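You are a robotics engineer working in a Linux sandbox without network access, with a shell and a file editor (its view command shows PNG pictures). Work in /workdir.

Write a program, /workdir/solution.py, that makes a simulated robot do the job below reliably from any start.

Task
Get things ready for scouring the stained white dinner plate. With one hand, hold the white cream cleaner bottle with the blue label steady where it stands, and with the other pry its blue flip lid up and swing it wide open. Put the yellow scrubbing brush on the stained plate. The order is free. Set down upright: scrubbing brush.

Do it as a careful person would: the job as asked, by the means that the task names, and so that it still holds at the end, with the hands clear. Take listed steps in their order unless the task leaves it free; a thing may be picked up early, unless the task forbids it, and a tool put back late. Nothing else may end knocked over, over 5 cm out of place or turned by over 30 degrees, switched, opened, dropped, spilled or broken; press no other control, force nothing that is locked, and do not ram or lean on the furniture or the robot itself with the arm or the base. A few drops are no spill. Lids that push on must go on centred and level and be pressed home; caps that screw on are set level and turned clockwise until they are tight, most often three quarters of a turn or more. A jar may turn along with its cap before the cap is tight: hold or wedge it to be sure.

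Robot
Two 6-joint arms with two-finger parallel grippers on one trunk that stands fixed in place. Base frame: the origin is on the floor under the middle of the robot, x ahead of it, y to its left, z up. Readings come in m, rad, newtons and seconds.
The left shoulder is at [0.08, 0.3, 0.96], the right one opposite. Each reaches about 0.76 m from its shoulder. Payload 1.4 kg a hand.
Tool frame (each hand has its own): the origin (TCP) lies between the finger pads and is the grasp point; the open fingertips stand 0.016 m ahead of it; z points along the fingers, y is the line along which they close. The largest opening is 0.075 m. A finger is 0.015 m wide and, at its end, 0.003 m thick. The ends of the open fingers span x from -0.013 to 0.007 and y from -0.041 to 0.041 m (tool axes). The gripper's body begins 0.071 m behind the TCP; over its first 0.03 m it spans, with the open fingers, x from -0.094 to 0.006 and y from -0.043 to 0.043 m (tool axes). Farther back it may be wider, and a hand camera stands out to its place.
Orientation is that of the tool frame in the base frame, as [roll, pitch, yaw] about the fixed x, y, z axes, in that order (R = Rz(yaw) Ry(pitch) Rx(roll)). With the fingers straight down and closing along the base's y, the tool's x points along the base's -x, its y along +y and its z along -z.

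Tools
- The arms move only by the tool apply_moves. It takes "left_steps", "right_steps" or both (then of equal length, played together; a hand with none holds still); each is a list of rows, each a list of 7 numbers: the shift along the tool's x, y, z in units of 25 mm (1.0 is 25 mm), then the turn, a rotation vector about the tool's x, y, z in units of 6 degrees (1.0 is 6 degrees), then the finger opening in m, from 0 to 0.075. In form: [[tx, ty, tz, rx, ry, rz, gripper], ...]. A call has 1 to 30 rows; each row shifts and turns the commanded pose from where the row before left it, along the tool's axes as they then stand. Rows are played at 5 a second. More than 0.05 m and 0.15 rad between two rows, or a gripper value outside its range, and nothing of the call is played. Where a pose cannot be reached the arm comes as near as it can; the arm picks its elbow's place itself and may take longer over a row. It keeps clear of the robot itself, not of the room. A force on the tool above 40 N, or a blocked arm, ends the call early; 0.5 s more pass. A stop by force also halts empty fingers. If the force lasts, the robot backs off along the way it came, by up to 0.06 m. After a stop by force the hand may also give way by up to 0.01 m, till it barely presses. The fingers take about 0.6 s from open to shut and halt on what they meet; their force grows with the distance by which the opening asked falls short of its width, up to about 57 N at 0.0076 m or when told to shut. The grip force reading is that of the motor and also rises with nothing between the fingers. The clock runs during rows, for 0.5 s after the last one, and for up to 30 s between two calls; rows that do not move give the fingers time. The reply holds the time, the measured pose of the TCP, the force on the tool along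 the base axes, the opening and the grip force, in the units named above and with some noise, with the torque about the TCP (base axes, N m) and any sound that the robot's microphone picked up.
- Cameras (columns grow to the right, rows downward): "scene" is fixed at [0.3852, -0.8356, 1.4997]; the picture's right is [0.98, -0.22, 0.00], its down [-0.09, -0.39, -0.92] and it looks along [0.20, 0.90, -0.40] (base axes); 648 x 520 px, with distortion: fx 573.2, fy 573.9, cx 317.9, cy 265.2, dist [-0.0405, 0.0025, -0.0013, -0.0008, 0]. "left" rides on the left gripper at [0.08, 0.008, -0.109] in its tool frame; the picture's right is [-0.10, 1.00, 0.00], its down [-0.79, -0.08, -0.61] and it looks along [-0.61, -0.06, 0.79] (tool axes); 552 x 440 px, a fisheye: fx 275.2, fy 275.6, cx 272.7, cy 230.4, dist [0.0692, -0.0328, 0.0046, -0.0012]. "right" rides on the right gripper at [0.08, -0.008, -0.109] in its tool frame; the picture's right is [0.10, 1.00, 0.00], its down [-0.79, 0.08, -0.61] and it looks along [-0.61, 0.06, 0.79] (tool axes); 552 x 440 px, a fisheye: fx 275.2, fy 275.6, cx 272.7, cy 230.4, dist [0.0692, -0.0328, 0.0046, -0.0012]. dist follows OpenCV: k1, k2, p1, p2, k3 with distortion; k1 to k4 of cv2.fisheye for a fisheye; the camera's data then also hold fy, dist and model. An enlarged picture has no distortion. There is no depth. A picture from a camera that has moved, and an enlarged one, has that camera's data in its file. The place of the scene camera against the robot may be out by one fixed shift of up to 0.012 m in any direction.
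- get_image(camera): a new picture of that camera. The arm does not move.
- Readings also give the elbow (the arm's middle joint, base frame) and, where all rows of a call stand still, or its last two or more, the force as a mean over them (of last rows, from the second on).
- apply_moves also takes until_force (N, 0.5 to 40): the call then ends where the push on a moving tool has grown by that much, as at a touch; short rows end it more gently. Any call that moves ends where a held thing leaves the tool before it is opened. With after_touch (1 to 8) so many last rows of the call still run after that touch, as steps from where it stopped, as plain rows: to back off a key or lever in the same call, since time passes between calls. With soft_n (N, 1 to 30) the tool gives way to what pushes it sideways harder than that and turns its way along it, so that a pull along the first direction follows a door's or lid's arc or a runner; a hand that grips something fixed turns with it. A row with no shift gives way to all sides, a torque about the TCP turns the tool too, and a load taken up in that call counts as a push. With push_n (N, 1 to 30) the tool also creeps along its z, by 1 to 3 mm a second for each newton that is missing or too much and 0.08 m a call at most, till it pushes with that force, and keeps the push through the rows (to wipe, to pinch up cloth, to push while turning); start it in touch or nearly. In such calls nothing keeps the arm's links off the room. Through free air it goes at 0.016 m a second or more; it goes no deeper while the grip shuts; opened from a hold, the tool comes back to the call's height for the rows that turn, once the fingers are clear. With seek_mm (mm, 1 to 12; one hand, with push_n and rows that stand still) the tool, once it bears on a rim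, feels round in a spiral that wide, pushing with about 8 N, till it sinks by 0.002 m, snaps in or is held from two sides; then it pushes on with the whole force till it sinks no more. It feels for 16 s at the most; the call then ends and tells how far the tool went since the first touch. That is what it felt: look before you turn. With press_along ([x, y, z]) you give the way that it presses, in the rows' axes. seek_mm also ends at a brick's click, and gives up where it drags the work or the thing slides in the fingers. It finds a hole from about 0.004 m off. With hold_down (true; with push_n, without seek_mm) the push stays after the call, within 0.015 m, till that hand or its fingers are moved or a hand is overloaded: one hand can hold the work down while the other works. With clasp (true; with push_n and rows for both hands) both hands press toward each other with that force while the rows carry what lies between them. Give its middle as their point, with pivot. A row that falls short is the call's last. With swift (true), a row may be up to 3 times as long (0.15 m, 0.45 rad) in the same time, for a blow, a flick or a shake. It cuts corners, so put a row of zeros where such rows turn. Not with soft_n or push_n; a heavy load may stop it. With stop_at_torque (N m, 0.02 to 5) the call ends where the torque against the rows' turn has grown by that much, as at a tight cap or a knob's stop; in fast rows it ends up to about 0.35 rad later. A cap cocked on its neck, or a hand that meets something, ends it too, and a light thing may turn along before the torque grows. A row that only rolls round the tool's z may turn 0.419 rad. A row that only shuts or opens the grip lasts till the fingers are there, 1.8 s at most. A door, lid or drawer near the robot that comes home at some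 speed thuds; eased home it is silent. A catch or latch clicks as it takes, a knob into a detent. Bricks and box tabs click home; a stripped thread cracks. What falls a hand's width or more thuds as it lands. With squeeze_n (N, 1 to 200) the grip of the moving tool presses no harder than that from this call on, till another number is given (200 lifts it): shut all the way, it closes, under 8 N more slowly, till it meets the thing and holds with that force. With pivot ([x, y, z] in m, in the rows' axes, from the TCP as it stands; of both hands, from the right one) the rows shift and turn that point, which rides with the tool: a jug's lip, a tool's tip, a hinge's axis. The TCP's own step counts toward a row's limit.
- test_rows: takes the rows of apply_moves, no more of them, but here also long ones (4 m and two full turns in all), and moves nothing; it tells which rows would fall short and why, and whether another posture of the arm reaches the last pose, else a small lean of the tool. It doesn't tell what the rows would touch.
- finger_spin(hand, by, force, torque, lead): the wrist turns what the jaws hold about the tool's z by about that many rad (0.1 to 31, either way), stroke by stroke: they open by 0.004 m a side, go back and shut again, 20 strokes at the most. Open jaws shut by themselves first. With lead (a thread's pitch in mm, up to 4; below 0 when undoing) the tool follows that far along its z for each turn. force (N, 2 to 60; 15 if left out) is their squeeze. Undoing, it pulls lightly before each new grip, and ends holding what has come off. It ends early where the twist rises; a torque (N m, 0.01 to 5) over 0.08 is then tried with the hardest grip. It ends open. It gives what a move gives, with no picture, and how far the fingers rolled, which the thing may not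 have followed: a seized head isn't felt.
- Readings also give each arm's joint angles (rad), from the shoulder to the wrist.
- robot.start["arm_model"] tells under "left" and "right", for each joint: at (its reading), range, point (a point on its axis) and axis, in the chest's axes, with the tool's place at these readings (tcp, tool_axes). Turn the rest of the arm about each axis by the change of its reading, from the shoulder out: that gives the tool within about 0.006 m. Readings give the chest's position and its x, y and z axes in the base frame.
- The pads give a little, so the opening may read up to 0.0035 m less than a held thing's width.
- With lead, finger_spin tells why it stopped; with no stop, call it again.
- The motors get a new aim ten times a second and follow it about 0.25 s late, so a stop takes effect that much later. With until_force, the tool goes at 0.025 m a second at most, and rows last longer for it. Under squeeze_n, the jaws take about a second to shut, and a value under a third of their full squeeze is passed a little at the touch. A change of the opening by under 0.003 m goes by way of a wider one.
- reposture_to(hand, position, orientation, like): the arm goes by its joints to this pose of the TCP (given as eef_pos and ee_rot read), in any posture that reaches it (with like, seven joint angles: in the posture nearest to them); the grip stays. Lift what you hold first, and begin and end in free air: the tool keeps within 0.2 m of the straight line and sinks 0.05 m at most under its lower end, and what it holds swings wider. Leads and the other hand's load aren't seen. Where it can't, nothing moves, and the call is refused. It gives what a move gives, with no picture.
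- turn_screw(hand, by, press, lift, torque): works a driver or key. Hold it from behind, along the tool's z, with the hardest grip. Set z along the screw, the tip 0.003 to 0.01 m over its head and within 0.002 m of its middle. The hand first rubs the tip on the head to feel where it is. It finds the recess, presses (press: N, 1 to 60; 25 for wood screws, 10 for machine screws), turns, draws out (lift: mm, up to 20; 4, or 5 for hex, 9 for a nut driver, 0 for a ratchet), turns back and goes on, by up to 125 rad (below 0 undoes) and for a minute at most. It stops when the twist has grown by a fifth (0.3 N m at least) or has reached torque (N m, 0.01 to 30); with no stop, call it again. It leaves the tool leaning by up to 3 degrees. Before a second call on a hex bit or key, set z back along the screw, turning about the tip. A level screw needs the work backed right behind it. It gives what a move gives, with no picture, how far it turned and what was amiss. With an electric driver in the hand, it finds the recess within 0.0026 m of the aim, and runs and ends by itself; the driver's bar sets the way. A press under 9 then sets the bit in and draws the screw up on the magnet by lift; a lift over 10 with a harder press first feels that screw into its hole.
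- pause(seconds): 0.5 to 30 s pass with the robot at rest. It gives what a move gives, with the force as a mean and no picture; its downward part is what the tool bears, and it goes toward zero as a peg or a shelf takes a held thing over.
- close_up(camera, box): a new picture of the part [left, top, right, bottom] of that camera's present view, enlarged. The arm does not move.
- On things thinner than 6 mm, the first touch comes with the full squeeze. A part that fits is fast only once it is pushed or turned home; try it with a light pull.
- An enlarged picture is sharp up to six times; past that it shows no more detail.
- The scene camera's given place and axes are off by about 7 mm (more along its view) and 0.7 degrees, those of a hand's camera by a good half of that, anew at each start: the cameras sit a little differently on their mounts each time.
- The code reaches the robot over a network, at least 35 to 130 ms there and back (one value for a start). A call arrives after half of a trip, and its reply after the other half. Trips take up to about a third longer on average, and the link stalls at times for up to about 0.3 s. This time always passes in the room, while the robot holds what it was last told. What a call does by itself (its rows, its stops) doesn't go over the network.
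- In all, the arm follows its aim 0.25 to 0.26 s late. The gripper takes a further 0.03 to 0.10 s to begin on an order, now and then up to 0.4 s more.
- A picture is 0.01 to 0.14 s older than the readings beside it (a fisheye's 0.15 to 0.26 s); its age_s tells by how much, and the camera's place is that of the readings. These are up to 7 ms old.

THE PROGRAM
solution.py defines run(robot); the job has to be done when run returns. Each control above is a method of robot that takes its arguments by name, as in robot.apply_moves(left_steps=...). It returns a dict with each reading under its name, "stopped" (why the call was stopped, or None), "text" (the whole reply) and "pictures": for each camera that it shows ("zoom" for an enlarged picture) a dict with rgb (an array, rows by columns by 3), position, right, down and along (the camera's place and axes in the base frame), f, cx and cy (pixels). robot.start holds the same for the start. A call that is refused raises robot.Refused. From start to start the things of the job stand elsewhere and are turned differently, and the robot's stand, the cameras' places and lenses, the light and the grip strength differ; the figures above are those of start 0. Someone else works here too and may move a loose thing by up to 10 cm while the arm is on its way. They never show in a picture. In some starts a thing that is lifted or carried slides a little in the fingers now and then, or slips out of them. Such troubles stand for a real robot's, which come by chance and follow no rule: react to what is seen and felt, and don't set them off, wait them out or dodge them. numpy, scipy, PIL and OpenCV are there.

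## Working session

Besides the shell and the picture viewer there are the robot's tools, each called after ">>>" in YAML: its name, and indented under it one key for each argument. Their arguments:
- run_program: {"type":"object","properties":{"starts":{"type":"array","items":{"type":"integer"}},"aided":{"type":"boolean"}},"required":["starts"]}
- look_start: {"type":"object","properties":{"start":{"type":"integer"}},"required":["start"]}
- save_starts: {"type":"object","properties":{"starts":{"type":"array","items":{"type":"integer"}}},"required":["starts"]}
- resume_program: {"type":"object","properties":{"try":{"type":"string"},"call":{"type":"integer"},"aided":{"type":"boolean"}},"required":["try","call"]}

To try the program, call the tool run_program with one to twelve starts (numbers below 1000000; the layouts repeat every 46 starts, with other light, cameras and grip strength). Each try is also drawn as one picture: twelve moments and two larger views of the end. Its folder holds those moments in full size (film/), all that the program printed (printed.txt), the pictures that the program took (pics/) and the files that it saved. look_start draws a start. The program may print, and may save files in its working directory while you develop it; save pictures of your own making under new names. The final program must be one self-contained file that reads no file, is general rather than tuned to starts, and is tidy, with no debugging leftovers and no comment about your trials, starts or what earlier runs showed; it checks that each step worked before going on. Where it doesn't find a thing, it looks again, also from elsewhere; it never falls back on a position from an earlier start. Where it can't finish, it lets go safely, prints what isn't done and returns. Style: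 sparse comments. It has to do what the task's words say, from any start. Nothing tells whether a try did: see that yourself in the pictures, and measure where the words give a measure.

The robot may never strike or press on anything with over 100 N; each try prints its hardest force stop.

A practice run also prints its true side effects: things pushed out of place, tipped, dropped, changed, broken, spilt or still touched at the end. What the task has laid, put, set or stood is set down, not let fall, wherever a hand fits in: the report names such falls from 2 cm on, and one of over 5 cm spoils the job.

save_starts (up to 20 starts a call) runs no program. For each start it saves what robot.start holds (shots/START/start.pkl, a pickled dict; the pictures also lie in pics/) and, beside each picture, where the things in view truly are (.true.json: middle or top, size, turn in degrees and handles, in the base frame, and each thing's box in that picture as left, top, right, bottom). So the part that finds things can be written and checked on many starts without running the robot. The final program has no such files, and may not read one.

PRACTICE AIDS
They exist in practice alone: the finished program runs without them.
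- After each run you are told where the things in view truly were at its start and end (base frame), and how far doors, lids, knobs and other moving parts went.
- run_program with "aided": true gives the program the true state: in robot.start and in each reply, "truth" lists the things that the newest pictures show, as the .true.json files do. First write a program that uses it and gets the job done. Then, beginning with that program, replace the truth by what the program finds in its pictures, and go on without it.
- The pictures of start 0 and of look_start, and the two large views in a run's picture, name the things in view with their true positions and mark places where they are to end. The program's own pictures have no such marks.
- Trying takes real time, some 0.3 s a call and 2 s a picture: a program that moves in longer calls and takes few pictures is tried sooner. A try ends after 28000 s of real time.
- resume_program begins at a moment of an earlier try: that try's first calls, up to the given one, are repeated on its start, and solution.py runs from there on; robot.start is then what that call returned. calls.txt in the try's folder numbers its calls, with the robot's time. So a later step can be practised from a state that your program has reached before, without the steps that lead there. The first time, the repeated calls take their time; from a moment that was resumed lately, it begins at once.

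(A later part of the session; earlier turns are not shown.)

>>> run_program:
  starts: [30,31,34,35,36,39,43,44,45]
  aided: true

```text
start 30: the program ran to its end; ended at 266 s after 182 calls; force stops 0; side effects: none; picture: runs/036_start30/film.png
truly, at the start (base frame, m): cream cleaner middle [0.504, 0.098, 1.003], turned -3.0 degrees; cream cleaner flip lid middle [0.504, 0.098, 1.11], turned to -0.0 degrees (shut 0.0, open 150.0); scrubbing brush middle [0.496, -0.088, 0.942], turned -3.0 degrees; dinner plate middle [0.742, -0.131, 0.912], turned 86.0 degrees; dishwasher power button middle [0.395, 0.28, 0.771], slid to -0.0 (shut 0.0, open 0.002); dishwasher program dial middle [0.386, 0.22, 0.777], turned to 0.0 degrees (shut 0.0, open 240.0); dishwasher start button middle [0.395, -0.06, 0.771], slid to -0.0 (shut 0.0, open 0.002); middle cupboard drawer middle [0.606, -0.386, 0.771], slid to 0.0 (shut 0.0, open 0.473); teaspoon middle [0.65, -0.55, 0.907], turned -90.0 degrees
truly, at the end (base frame, m): cream cleaner middle [0.507, 0.097, 1.003], turned -4.0 degrees; cream cleaner flip lid middle [0.51, 0.137, 1.114], turned to 149.7 degrees (shut 0.0, open 150.0); scrubbing brush middle [0.738, -0.131, 0.948], turned 13.0 degrees; dinner plate middle [0.742, -0.131, 0.912], turned 86.0 degrees; dishwasher program dial middle [0.386, 0.22, 0.777], turned to 0.0 degrees (shut 0.0, open 240.0)
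truly, parts that move: cream cleaner flip lid turns from 0 (shut) to 150 (open) degrees: -0 at the start, -0 to 149.7 on the way, 149.7 at the end; dishwasher power button slides from 0 (shut) to 2 (open) mm: -0 at the start, -0 to -0 on the way, -0 at the end; dishwasher program dial turns from 0 (shut) to 240 (open) degrees: 0 at the start, 0 to 0 on the way, 0 at the end; dishwasher start button slides from 0 (shut) to 2 (open) mm: -0 at the start, -0 to -0 on the way, -0 at the end; middle cupboard drawer slides from 0 (shut) to 473 (open) mm: 0 at the start, 0 to 0 on the way, 0 at the end

start 31: the program ran to its end; ended at 280 s after 197 calls; force stops 0; side effects: none; picture: runs/036_start31/film.png
truly, at the start (base frame, m): cream cleaner middle [0.538, 0.247, 1.003], turned 39.0 degrees; cream cleaner flip lid middle [0.538, 0.247, 1.11], turned to -0.0 degrees (shut 0.0, open 150.0); scrubbing brush middle [0.518, -0.011, 0.942], turned 85.0 degrees; dinner plate middle [0.754, -0.149, 0.912], turned -87.0 degrees; dishwasher start button middle [0.395, -0.21, 0.771], slid to -0.0 (shut 0.0, open 0.002); dishwasher power button middle [0.395, 0.13, 0.771], slid to -0.0 (shut 0.0, open 0.002); dishwasher program dial middle [0.386, 0.07, 0.777], turned to 0.0 degrees (shut 0.0, open 240.0); middle cupboard drawer middle [0.606, -0.536, 0.771], slid to 0.0 (shut 0.0, open 0.473)
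truly, at the end (base frame, m): cream cleaner middle [0.538, 0.247, 1.003], turned 39.0 degrees; cream cleaner flip lid middle [0.514, 0.277, 1.116], turned to 141.6 degrees (shut 0.0, open 150.0); scrubbing brush middle [0.749, -0.15, 0.948], turned 12.0 degrees; dinner plate middle [0.754, -0.149, 0.912], turned -87.0 degrees; dishwasher start button middle [0.395, -0.21, 0.771], slid to -0.0 (shut 0.0, open 0.002); dishwasher power button middle [0.395, 0.13, 0.771], slid to -0.0 (shut 0.0, open 0.002)
truly, parts that move: cream cleaner flip lid turns from 0 (shut) to 150 (open) degrees: -0 at the start, -0 to 141.6 on the way, 141.6 at the end; dishwasher start button slides from 0 (shut) to 2 (open) mm: -0 at the start, -0 to -0 on the way, -0 at the end; dishwasher power button slides from 0 (shut) to 2 (open) mm: -0 at the start, -0 to -0 on the way, -0 at the end; dishwasher program dial turns from 0 (shut) to 240 (open) degrees: 0 at the start, 0 to 0 on the way, 0 at the end; middle cupboard drawer slides from 0 (shut) to 473 (open) mm: 0 at the start, 0 to 0 on the way, 0 at the end; pull nozzle slides from 0 (shut) to 4 (open) mm: -0 at the start, -0 to -0 on the way, -0 at the end

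start 34: the program ran to its end; ended at 407 s after 275 calls; force stops 0; side effects: none; picture: runs/036_start34/film.png
truly, at the start (base frame, m): cream cleaner middle [0.588, 0.036, 1.003], turned -30.0 degrees; cream cleaner flip lid middle [0.588, 0.036, 1.11], turned to -0.0 degrees (shut 0.0, open 150.0); scrubbing brush middle [0.582, -0.19, 0.942], turned -98.0 degrees; dinner plate middle [0.77, -0.17, 0.912], turned -90.0 degrees; dishwasher power button middle [0.445, 0.23, 0.771], slid to -0.0 (shut 0.0, open 0.002); dishwasher program dial middle [0.436, 0.17, 0.777], turned to 0.0 degrees (shut 0.0, open 240.0); dishwasher start button middle [0.445, -0.11, 0.771], slid to -0.0 (shut 0.0, open 0.002); middle cupboard drawer middle [0.656, -0.436, 0.771], slid to 0.0 (shut 0.0, open 0.473)
truly, at the end (base frame, m): cream cleaner middle [0.59, 0.033, 1.003], turned -30.0 degrees; cream cleaner flip lid middle [0.609, 0.066, 1.116], turned to 143.1 degrees (shut 0.0, open 150.0); scrubbing brush middle [0.766, -0.169, 0.948], turned -159.0 degrees; dinner plate middle [0.77, -0.17, 0.912], turned -90.0 degrees; dishwasher program dial middle [0.436, 0.17, 0.777], turned to 0.0 degrees (shut 0.0, open 240.0)
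truly, parts that move: cream cleaner flip lid turns from 0 (shut) to 150 (open) degrees: -0 at the start, -0 to 143.1 on the way, 143.1 at the end; dishwasher power button slides from 0 (shut) to 2 (open) mm: -0 at the start, -0 to -0 on the way, -0 at the end; dishwasher program dial turns from 0 (shut) to 240 (open) degrees: 0 at the start, 0 to 0 on the way, 0 at the end; dishwasher start button slides from 0 (shut) to 2 (open) mm: -0 at the start, -0 to -0 on the way, -0 at the end; middle cupboard drawer slides from 0 (shut) to 473 (open) mm: 0 at the start, 0 to 0 on the way, 0 at the end

start 35: the program ran to its end; ended at 537 s after 365 calls; force stops 0; side effects: none; picture: runs/036_start35/film.png
truly, at the start (base frame, m): cream cleaner middle [0.616, -0.005, 1.003], turned -10.0 degrees; cream cleaner flip lid middle [0.616, -0.005, 1.11], turned to -0.0 degrees (shut 0.0, open 150.0); scrubbing brush middle [0.49, -0.231, 0.942], turned -72.0 degrees; dinner plate middle [0.77, -0.293, 0.912], turned -90.0 degrees; dishwasher power button middle [0.395, 0.18, 0.771], slid to -0.0 (shut 0.0, open 0.002); dishwasher start button middle [0.395, -0.16, 0.771], slid to -0.0 (shut 0.0, open 0.002); dishwasher program dial middle [0.386, 0.12, 0.777], turned to 0.0 degrees (shut 0.0, open 240.0); middle cupboard drawer middle [0.606, -0.486, 0.771], slid to 0.0 (shut 0.0, open 0.473)
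truly, at the end (base frame, m): cream cleaner middle [0.604, -0.023, 1.003], turned -28.0 degrees; cream cleaner flip lid middle [0.623, 0.012, 1.114], turned to 150.0 degrees (shut 0.0, open 150.0); scrubbing brush middle [0.769, -0.295, 0.948], turned 2.0 degrees; dinner plate middle [0.77, -0.293, 0.912], turned -90.0 degrees; dishwasher start button middle [0.395, -0.16, 0.771], slid to -0.0 (shut 0.0, open 0.002); dishwasher program dial middle [0.386, 0.12, 0.777], turned to 0.0 degrees (shut 0.0, open 240.0)
truly, parts that move: cream cleaner flip lid turns from 0 (shut) to 150 (open) degrees: -0 at the start, -0 to 150 on the way, 150 at the end; dishwasher power button slides from 0 (shut) to 2 (open) mm: -0 at the start, -0 to -0 on the way, -0 at the end; dishwasher start button slides from 0 (shut) to 2 (open) mm: -0 at the start, -0 to -0 on the way, -0 at the end; dishwasher program dial turns from 0 (shut) to 240 (open) degrees: 0 at the start, 0 to 0 on the way, 0 at the end; middle cupboard drawer slides from 0 (shut) to 473 (open) mm: 0 at the start, 0 to 0 on the way, 0 at the end

start 36: the program ran to its end; ended at 352 s after 243 calls; force stops 0; side effects: none; picture: runs/036_start36/film.png
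truly, at the start (base frame, m): cream cleaner middle [0.588, 0.171, 1.003], turned 68.0 degrees; cream cleaner flip lid middle [0.588, 0.171, 1.11], turned to -0.0 degrees (shut 0.0, open 150.0); scrubbing brush middle [0.454, -0.001, 0.942], turned 24.0 degrees; dinner plate middle [0.77, -0.006, 0.912], turned -90.0 degrees; dishwasher power button middle [0.395, 0.23, 0.771], slid to -0.0 (shut 0.0, open 0.002); dishwasher program dial middle [0.386, 0.17, 0.777], turned to 0.0 degrees (shut 0.0, open 240.0); dishwasher start button middle [0.395, -0.11, 0.771], slid to -0.0 (shut 0.0, open 0.002); middle cupboard drawer middle [0.606, -0.436, 0.771], slid to 0.0 (shut 0.0, open 0.473)
truly, at the end (base frame, m): cream cleaner middle [0.595, 0.165, 1.003], turned 66.0 degrees; cream cleaner flip lid middle [0.559, 0.18, 1.114], turned to 148.3 degrees (shut 0.0, open 150.0); scrubbing brush middle [0.739, -0.013, 0.956], turned 22.0 degrees; dinner plate middle [0.77, -0.006, 0.912], turned -90.0 degrees; dishwasher program dial middle [0.386, 0.17, 0.777], turned to 0.0 degrees (shut 0.0, open 240.0); dishwasher start button middle [0.395, -0.11, 0.771], slid to -0.0 (shut 0.0, open 0.002)
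truly, parts that move: cream cleaner flip lid turns from 0 (shut) to 150 (open) degrees: -0 at the start, -0 to 148.3 on the way, 148.3 at the end; dishwasher power button slides from 0 (shut) to 2 (open) mm: -0 at the start, -0 to -0 on the way, -0 at the end; dishwasher program dial turns from 0 (shut) to 240 (open) degrees: 0 at the start, 0 to 0 on the way, 0 at the end; dishwasher start button slides from 0 (shut) to 2 (open) mm: -0 at the start, -0 to -0 on the way, -0 at the end; middle cupboard drawer slides from 0 (shut) to 473 (open) mm: 0 at the start, 0 to 0 on the way, 0 at the end
the right hand was stopped: stopped in row 1 (right hand): the held thing left the tool; the commanded pose is now the measured one

start 39: the program ran to its end; ended at 505 s after 351 calls; force stops 0; side effects: scrubbing brush tipped; picture: runs/036_start39/film.png
truly, at the start (base frame, m): cream cleaner middle [0.433, 0.152, 1.003], turned 60.0 degrees; cream cleaner flip lid middle [0.433, 0.152, 1.11], turned to -0.0 degrees (shut 0.0, open 150.0); scrubbing brush middle [0.548, -0.142, 0.942], turned -105.0 degrees; dinner plate middle [0.77, -0.187, 0.912], turned -90.0 degrees; dishwasher power button middle [0.395, 0.28, 0.771], slid to -0.0 (shut 0.0, open 0.002); dishwasher program dial middle [0.386, 0.22, 0.777], turned to 0.0 degrees (shut 0.0, open 240.0); dishwasher start button middle [0.395, -0.06, 0.771], slid to -0.0 (shut 0.0, open 0.002); middle cupboard drawer middle [0.606, -0.386, 0.771], slid to 0.0 (shut 0.0, open 0.473); teaspoon middle [0.65, -0.55, 0.907], turned -90.0 degrees
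truly, at the end (base frame, m): cream cleaner middle [0.437, 0.151, 1.003], turned 60.0 degrees; cream cleaner flip lid middle [0.403, 0.17, 1.116], turned to 141.9 degrees (shut 0.0, open 150.0); scrubbing brush middle [0.41, -0.068, 0.926], turned -98.0 degrees; dinner plate middle [0.77, -0.187, 0.912], turned -90.0 degrees; dishwasher program dial middle [0.386, 0.22, 0.777], turned to 0.0 degrees (shut 0.0, open 240.0); dishwasher power button middle [0.395, 0.28, 0.771], slid to -0.0 (shut 0.0, open 0.002)
truly, parts that move: cream cleaner flip lid turns from 0 (shut) to 150 (open) degrees: -0 at the start, -0 to 141.9 on the way, 141.9 at the end; dishwasher power button slides from 0 (shut) to 2 (open) mm: -0 at the start, -0 to -0 on the way, -0 at the end; dishwasher program dial turns from 0 (shut) to 240 (open) degrees: 0 at the start, 0 to 0 on the way, 0 at the end; dishwasher start button slides from 0 (shut) to 2 (open) mm: -0 at the start, -0 to -0 on the way, -0 at the end; middle cupboard drawer slides from 0 (shut) to 473 (open) mm: 0 at the start, 0 to 0 on the way, 0 at the end
the right hand was stopped: stopped in row 1 (right hand): the held thing left the tool; the commanded pose is now the measured one
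the fingers missed the brush's handle
the fingers missed the brush's handle
the fingers missed the brush's handle
the fingers missed the brush's handle
the fingers missed the brush's handle
the fingers missed the brush's handle
Not done: the brush does not stand on the plate.

start 43: the program ran to its end; ended at 291 s after 202 calls; force stops 0; side effects: none; picture: runs/036_start43/film.png
truly, at the start (base frame, m): cream cleaner middle [0.589, 0.181, 1.003], turned 14.0 degrees; cream cleaner flip lid middle [0.589, 0.181, 1.11], turned to -0.0 degrees (shut 0.0, open 150.0); scrubbing brush middle [0.499, -0.225, 0.942], turned 55.0 degrees; dinner plate middle [0.783, -0.22, 0.912], turned -90.0 degrees; dishwasher power button middle [0.445, 0.18, 0.771], slid to -0.0 (shut 0.0, open 0.002); dishwasher start button middle [0.445, -0.16, 0.771], slid to -0.0 (shut 0.0, open 0.002); dishwasher program dial middle [0.436, 0.12, 0.777], turned to 0.0 degrees (shut 0.0, open 240.0); middle cupboard drawer middle [0.656, -0.486, 0.771], slid to 0.0 (shut 0.0, open 0.473)
truly, at the end (base frame, m): cream cleaner middle [0.589, 0.182, 1.003], turned 16.0 degrees; cream cleaner flip lid middle [0.578, 0.22, 1.114], turned to 148.6 degrees (shut 0.0, open 150.0); scrubbing brush middle [0.781, -0.219, 0.948], turned 6.0 degrees; dinner plate middle [0.783, -0.22, 0.912], turned -90.0 degrees; dishwasher start button middle [0.445, -0.16, 0.771], slid to -0.0 (shut 0.0, open 0.002)
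truly, parts that move: cream cleaner flip lid turns from 0 (shut) to 150 (open) degrees: -0 at the start, -0 to 148.6 on the way, 148.6 at the end; dishwasher power button slides from 0 (shut) to 2 (open) mm: -0 at the start, -0 to -0 on the way, -0 at the end; dishwasher start button slides from 0 (shut) to 2 (open) mm: -0 at the start, -0 to -0 on the way, -0 at the end; dishwasher program dial turns from 0 (shut) to 240 (open) degrees: 0 at the start, 0 to 0 on the way, 0 at the end; middle cupboard drawer slides from 0 (shut) to 473 (open) mm: 0 at the start, 0 to 0 on the way, 0 at the end; pull nozzle slides from 0 (shut) to 4 (open) mm: -0 at the start, -0 to -0 on the way, -0 at the end

start 44: the program ran to its end; ended at 369 s after 264 calls; force stops 0; side effects: none; picture: runs/036_start44/film.png
truly, at the start (base frame, m): cream cleaner middle [0.512, 0.142, 1.003], turned -109.0 degrees; cream cleaner flip lid middle [0.512, 0.142, 1.11], turned to -0.0 degrees (shut 0.0, open 150.0); scrubbing brush middle [0.547, -0.193, 0.942], turned -100.0 degrees; dinner plate middle [0.798, -0.33, 0.912], turned -1.0 degrees; dishwasher start button middle [0.445, -0.36, 0.771], slid to -0.0 (shut 0.0, open 0.002); dishwasher program dial middle [0.436, -0.08, 0.777], turned to 0.0 degrees (shut 0.0, open 240.0); dishwasher power button middle [0.445, -0.02, 0.771], slid to -0.0 (shut 0.0, open 0.002); dishwasher tablet middle [0.679, 0.553, 0.903], turned -126.0 degrees; striped dishcloth middle [0.764, 0.484, 0.922], its own corners [[0.76, 0.403, 0.913], [0.758, 0.405, 0.91], [0.763, 0.402, 0.924], [0.762, 0.402, 0.918]], 27% lying open; washing-up liquid bottle middle [0.804, 0.394, 0.966], turned -135.0 degrees; checked tea towel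 middle [0.799, 0.454, 0.903], its own corners [[0.82, 0.303, 0.899], [0.819, 0.305, 0.896], [0.821, 0.3, 0.926], [0.821, 0.298, 0.921]], 27% lying open; dishwasher tablet middle [0.705, 0.604, 0.904], turned -126.0 degrees; bottle cap middle [0.806, 0.394, 1.019], turned -135.0 degrees; pull nozzle middle [0.806, 0.394, 1.037], slid to -0.0 (shut 0.0, open 0.004)
truly, at the end (base frame, m): cream cleaner middle [0.511, 0.145, 1.003], turned -108.0 degrees; cream cleaner flip lid middle [0.546, 0.133, 1.117], turned to 138.4 degrees (shut 0.0, open 150.0); scrubbing brush middle [0.778, -0.323, 0.955], turned -179.0 degrees; dinner plate middle [0.798, -0.33, 0.912], turned -1.0 degrees; dishwasher start button middle [0.445, -0.36, 0.771], slid to -0.0 (shut 0.0, open 0.002)
truly, parts that move: cream cleaner flip lid turns from 0 (shut) to 150 (open) degrees: -0 at the start, -0 to 138.4 on the way, 138.4 at the end; dishwasher start button slides from 0 (shut) to 2 (open) mm: -0 at the start, -0 to -0 on the way, -0 at the end; dishwasher program dial turns from 0 (shut) to 240 (open) degrees: 0 at the start, 0 to 0 on the way, 0 at the end; dishwasher power button slides from 0 (shut) to 2 (open) mm: -0 at the start, -0 to -0 on the way, -0 at the end; pull nozzle slides from 0 (shut) to 4 (open) mm: -0 at the start, -0 to -0 on the way, -0 at the end
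the right hand was stopped: stopped in row 3 (right hand): the held thing left the tool; the commanded pose is now the measured one
the right hand was stopped: stopped in row 1 (right hand): the held thing left the tool; the commanded pose is now the measured one
the right hand was stopped: stopped in row 1 (right hand): the held thing left the tool; the commanded pose is now the measured one

start 45: the program ran to its end; ended at 555 s after 353 calls; force stops 0; side effects: none; picture: runs/036_start45/film.png
truly, at the start (base frame, m): cream cleaner middle [0.553, 0.063, 1.003], turned 147.0 degrees; cream cleaner flip lid middle [0.553, 0.063, 1.11], turned to -0.0 degrees (shut 0.0, open 150.0); scrubbing brush middle [0.564, -0.247, 0.942], turned 151.0 degrees; dinner plate middle [0.811, -0.17, 0.912], turned -90.0 degrees; dishwasher power button middle [0.495, 0.23, 0.771], slid to -0.0 (shut 0.0, open 0.002); dishwasher program dial middle [0.486, 0.17, 0.777], turned to 0.0 degrees (shut 0.0, open 240.0); dishwasher start button middle [0.495, -0.11, 0.771], slid to -0.0 (shut 0.0, open 0.002); middle cupboard drawer middle [0.706, -0.436, 0.771], slid to 0.0 (shut 0.0, open 0.473)
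truly, at the end (base frame, m): cream cleaner middle [0.561, 0.068, 1.003], turned 148.0 degrees; cream cleaner flip lid middle [0.541, 0.035, 1.116], turned to 143.9 degrees (shut 0.0, open 150.0); scrubbing brush middle [0.788, -0.18, 0.955], turned 177.0 degrees; dinner plate middle [0.809, -0.17, 0.912], turned -90.0 degrees
truly, parts that move: cream cleaner flip lid turns from 0 (shut) to 150 (open) degrees: -0 at the start, -0 to 143.9 on the way, 143.9 at the end; dishwasher power button slides from 0 (shut) to 2 (open) mm: -0 at the start, -0 to -0 on the way, -0 at the end; dishwasher program dial turns from 0 (shut) to 240 (open) degrees: 0 at the start, 0 to 0 on the way, 0 at the end; dishwasher start button slides from 0 (shut) to 2 (open) mm: -0 at the start, -0 to -0 on the way, -0 at the end; middle cupboard drawer slides from 0 (shut) to 473 (open) mm: 0 at the start, 0 to 0 on the way, 0 at the end
```

```bash
cd /workdir && python dev/sum.py 036 35 45 44 36 | cut -c1-900; grep -h -A7 "held thing left" runs/036_start{39,44,36}/dbg.txt | grep "Brush\|^c" | cut -c1-112;  grep -h -B3 "^c.*held thing left" runs/036_start{39,44,36}/dbg.txt | grep jaws | cut -c1-30; grep "Brush" runs/036_start39/dbg.txt | cut -c1-110 | sed -n 7,24p
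```

```text
35(35) |brush 4.9 1 h0 t25 r0 J25 |brush 1.3 -1 h0 t25 r0 J26 |hold 11.9 1 h-7 t4 r0 z-89 J46 0/0 J39 19/21 18/21 J40 43/40 44/47 45/47 46/47 J40 56/56 57/56 J39 68/56 64/56^5.0 61/56^5.0 62/106^3.0 81/106^3.0 83/138^3.0 J0 90/140^3.0 94/140^3.0 96/140^3.0 J39 118/144 J40 132/149 J40 145/150 S150/150
36(36) |brush 4.6 -1 h0 t20 r0 J26 !c37   row 1 (right hand): SLIP;  [] |brush 4.6 -1 h0 t20 r0 J26 |hold 1.4 -1 h0 t4 r0 z-89 J45 0/0 J39 7/0 0/0 J39 19/16 17/16 16/16 J40 36/33 34/33 33/33 J40 43/46 45/46 J40 63/65 61/65 J40 87/91 J40 109/113 111/113 112/113 J40 148/148 S148/148
44(44) |brush 4.5 -1 h172 t18 r-24 J26 !c38   row 3 (right hand): SLIP;  [] |brush 3.9 -1 h-176 t20 r12 J26 !c70   row 1 (right hand): SLIP;  [] |brush 3.9 -1 h-176 t20 r12 J26 !c96   row 1 (right hand): SLIP;  [] |brush 3.9 -1 h-176 t20 r12 J26 |hold 1.7 -1 h180 t12 r0 z-107 J45 0/0 J39 26/27 25/27 J40 59/64 62/64 64/63 J40 81/87 85/87 87/87 J40 109/107 107/107 J40 141/138 S140/138
45(45) |brush 6.8 -1 h-173 t15 r24 J26 |hold 2.0 1 h180 t12 r0 z-107 J45 0/0 J39 16/11 13/11 11/11 9/11 J39 43/48 44/48 45/48 J40 66/63 64/63 61/63 60/63 J40 81/78 78/78 76/78 J40 82/80 80/80 78/80 J39 86/83 83/83 81/83 J40 93/89 92/89 91/89 90/89 J40 100/98 99/98 J40 107/105 108/106 106/106 J40 137/117 131/117 129/117 127/117 J39 124/110 121/110 118/110 J40 131/129 J40 146/144 S144/144
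c45 apply_moves stopped in row 1 (right hand): the held thing left the tool; the commanded pose is now the measu
fit11 c54 Brush q0.13 [600 -137 893|1.3 -1.0 348.1] true [531 -137 879|106.0 0.0 -124.0] S 0.04
fit12 c55 Brush q0.44 [522 -144 899|-1.0 8.7 241.8] true [531 -137 879|106.0 0.0 -124.0] S 0.04
fit13 c57 Brush q0.55 [550 -125 903|4.2 7.3 249.6] true [531 -137 879|106.0 0.0 -124.0] H 0.04
fit14 c58 Brush q0.56 [522 -132 912|4.2 7.6 247.3] true [531 -137 879|106.0 0.0 -124.0] H 0.04
c38 apply_moves stopped in row 3 (right hand): the held thing left the tool; the commanded pose is now the measu
fit11 c47 Brush q0.97 [582 -248 897|-0.6 0.4 200.6] true [576 -257 900|0.0 0.0 -160.0] S 0.04
fit12 c50 Brush q0.98 [581 -249 898|-0.6 0.5 200.6] true [576 -257 900|0.0 0.0 -160.0] S 0.11
fit13 c52 Brush q0.97 [581 -249 898|-0.7 0.4 200.6] true [576 -257 900|0.0 0.0 -160.0] S 0.11
fit14 c53 Brush q0.92 [584 -258 887|-1.2 2.4 198.3] true [576 -257 900|0.0 0.0 -160.0] H 0.05
c70 apply_moves stopped in row 1 (right hand): the held thing left the tool; the commanded pose is now the measu
fit19 c79 Brush q0.97 [563 -256 895|-0.3 0.1 210.8] true [556 -269 900|0.0 0.0 -149.0] S 0.04
fit20 c82 Brush q0.98 [561 -260 897|-0.5 0.3 211.0] true [556 -269 900|0.0 0.0 -149.0] S 0.11
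fit21 c84 Brush q0.96 [561 -260 898|-0.6 0.3 210.9] true [556 -269 900|0.0 0.0 -149.0] S 0.11
fit22 c85 Brush q0.94 [561 -270 887|-0.8 2.9 208.9] true [556 -269 900|0.0 0.0 -149.0] H 0.05
c96 apply_moves stopped in row 1 (right hand): the held thing left the tool; the commanded pose is now the measu
fit27 c105 Brush q0.98 [550 -265 892|-0.2 -0.3 218.6] true [541 -281 900|0.0 0.0 -141.0] S 0.04
fit28 c108 Brush q0.98 [548 -269 895|-0.4 -0.1 218.8] true [541 -281 900|0.0 0.0 -141.0] S 0.11
fit29 c110 Brush q0.91 [546 -272 897|-0.8 -0.1 218.9] true [541 -281 900|0.0 0.0 -141.0] S 0.11
fit30 c111 Brush q0.94 [545 -281 886|-0.7 3.4 217.5] true [541 -281 900|0.0 0.0 -141.0] H 0.05
c37 apply_moves stopped in row 1 (right hand): the held thing left the tool; the commanded pose is now the measu
fit11 c46 Brush q0.95 [442 -9 899|1.2 0.1 29.9] true [442 -9 900|0.0 0.0 29.0] S 0.04
fit12 c49 Brush q0.95 [443 -8 899|1.1 -0.1 30.2] true [442 -9 900|0.0 0.0 29.0] S 0.11
fit13 c51 Brush q0.95 [443 -8 899|1.1 -0.1 30.2] true [442 -9 900|0.0 0.0 29.0] S 0.11
fit14 c52 Brush q0.93 [441 1 915|1.2 -0.8 30.3] true [442 -9 900|0.0 0.0 29.0] H 0.05
  c39 jaws right (0,) 0.0255 [
  c33 jaws right (0,) 0.026 [-
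  c68 jaws right (0,) 0.026 [-
  c94 jaws right (0,) 0.026 [-
  c35 jaws right (0,) 0.0255 [
fit11 c54 Brush q0.13 [600 -137 893|1.3 -1.0 348.1] true [531 -137 879|106.0 0.0 -124.0] S 0.04
fit12 c55 Brush q0.44 [522 -144 899|-1.0 8.7 241.8] true [531 -137 879|106.0 0.0 -124.0] S 0.04
fit13 c57 Brush q0.55 [550 -125 903|4.2 7.3 249.6] true [531 -137 879|106.0 0.0 -124.0] H 0.04
fit14 c58 Brush q0.56 [522 -132 912|4.2 7.6 247.3] true [531 -137 879|106.0 0.0 -124.0] H 0.04
fit15 c61 Brush q0.38 [505 -194 913|4.7 7.3 230.2] true [531 -137 879|106.0 0.0 -124.0] S 0.11
fit16 c63 Brush q0.40 [512 -143 912|4.2 7.4 262.6] true [531 -137 879|106.0 0.0 -124.0] S 0.11
fit17 c64 Brush q0.56 [512 -108 884|2.8 21.3 247.1] true [531 -137 879|106.0 0.0 -124.0] H 0.05
fit18 c71 Brush q0.54 [518 -90 888|7.4 21.3 249.0] true [531 -136 879|106.0 0.0 -125.0] H 0.015
fit19 c76 Brush q0.52 [495 -75 895|8.1 20.8 249.8] true [522 -123 879|106.0 0.0 -128.0] H 0.015
fit22 c90 Brush q0.29 [484 -128 919|0.3 1.8 30.0] true [453 -86 879|106.0 0.0 -108.0] S 0.04
fit23 c91 Brush q0.45 [448 -87 894|-2.8 0.9 255.9] true [453 -86 879|106.0 0.0 -108.0] S 0.04
fit24 c92 Brush q0.39 [450 -73 909|4.1 -2.7 76.6] true [453 -86 879|106.0 0.0 -108.0] S 0.04
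fit25 c94 Brush q0.56 [432 -54 916|3.6 21.6 81.4] true [453 -86 879|106.0 0.0 -108.0] H 0.04
fit26 c95 Brush q0.69 [470 -92 907|0.1 -8.9 266.0] true [453 -86 879|106.0 0.0 -108.0] H 0.04
fit27 c98 Brush q0.49 [452 -97 908|0.0 -8.0 255.8] true [453 -86 879|106.0 0.0 -108.0] S 0.11
fit28 c100 Brush q0.49 [442 -97 907|0.1 -8.8 272.1] true [453 -86 879|106.0 0.0 -108.0] S 0.11
fit29 c101 Brush q0.48 [432 -13 882|-0.7 -5.7 269.2] true [453 -86 879|106.0 0.0 -108.0] H 0.05
fit30 c104 Brush q0.46 [452 -10 903|0.6 -1.3 269.8] true [453 -86 879|106.0 0.0 -108.0] H 0.015
```

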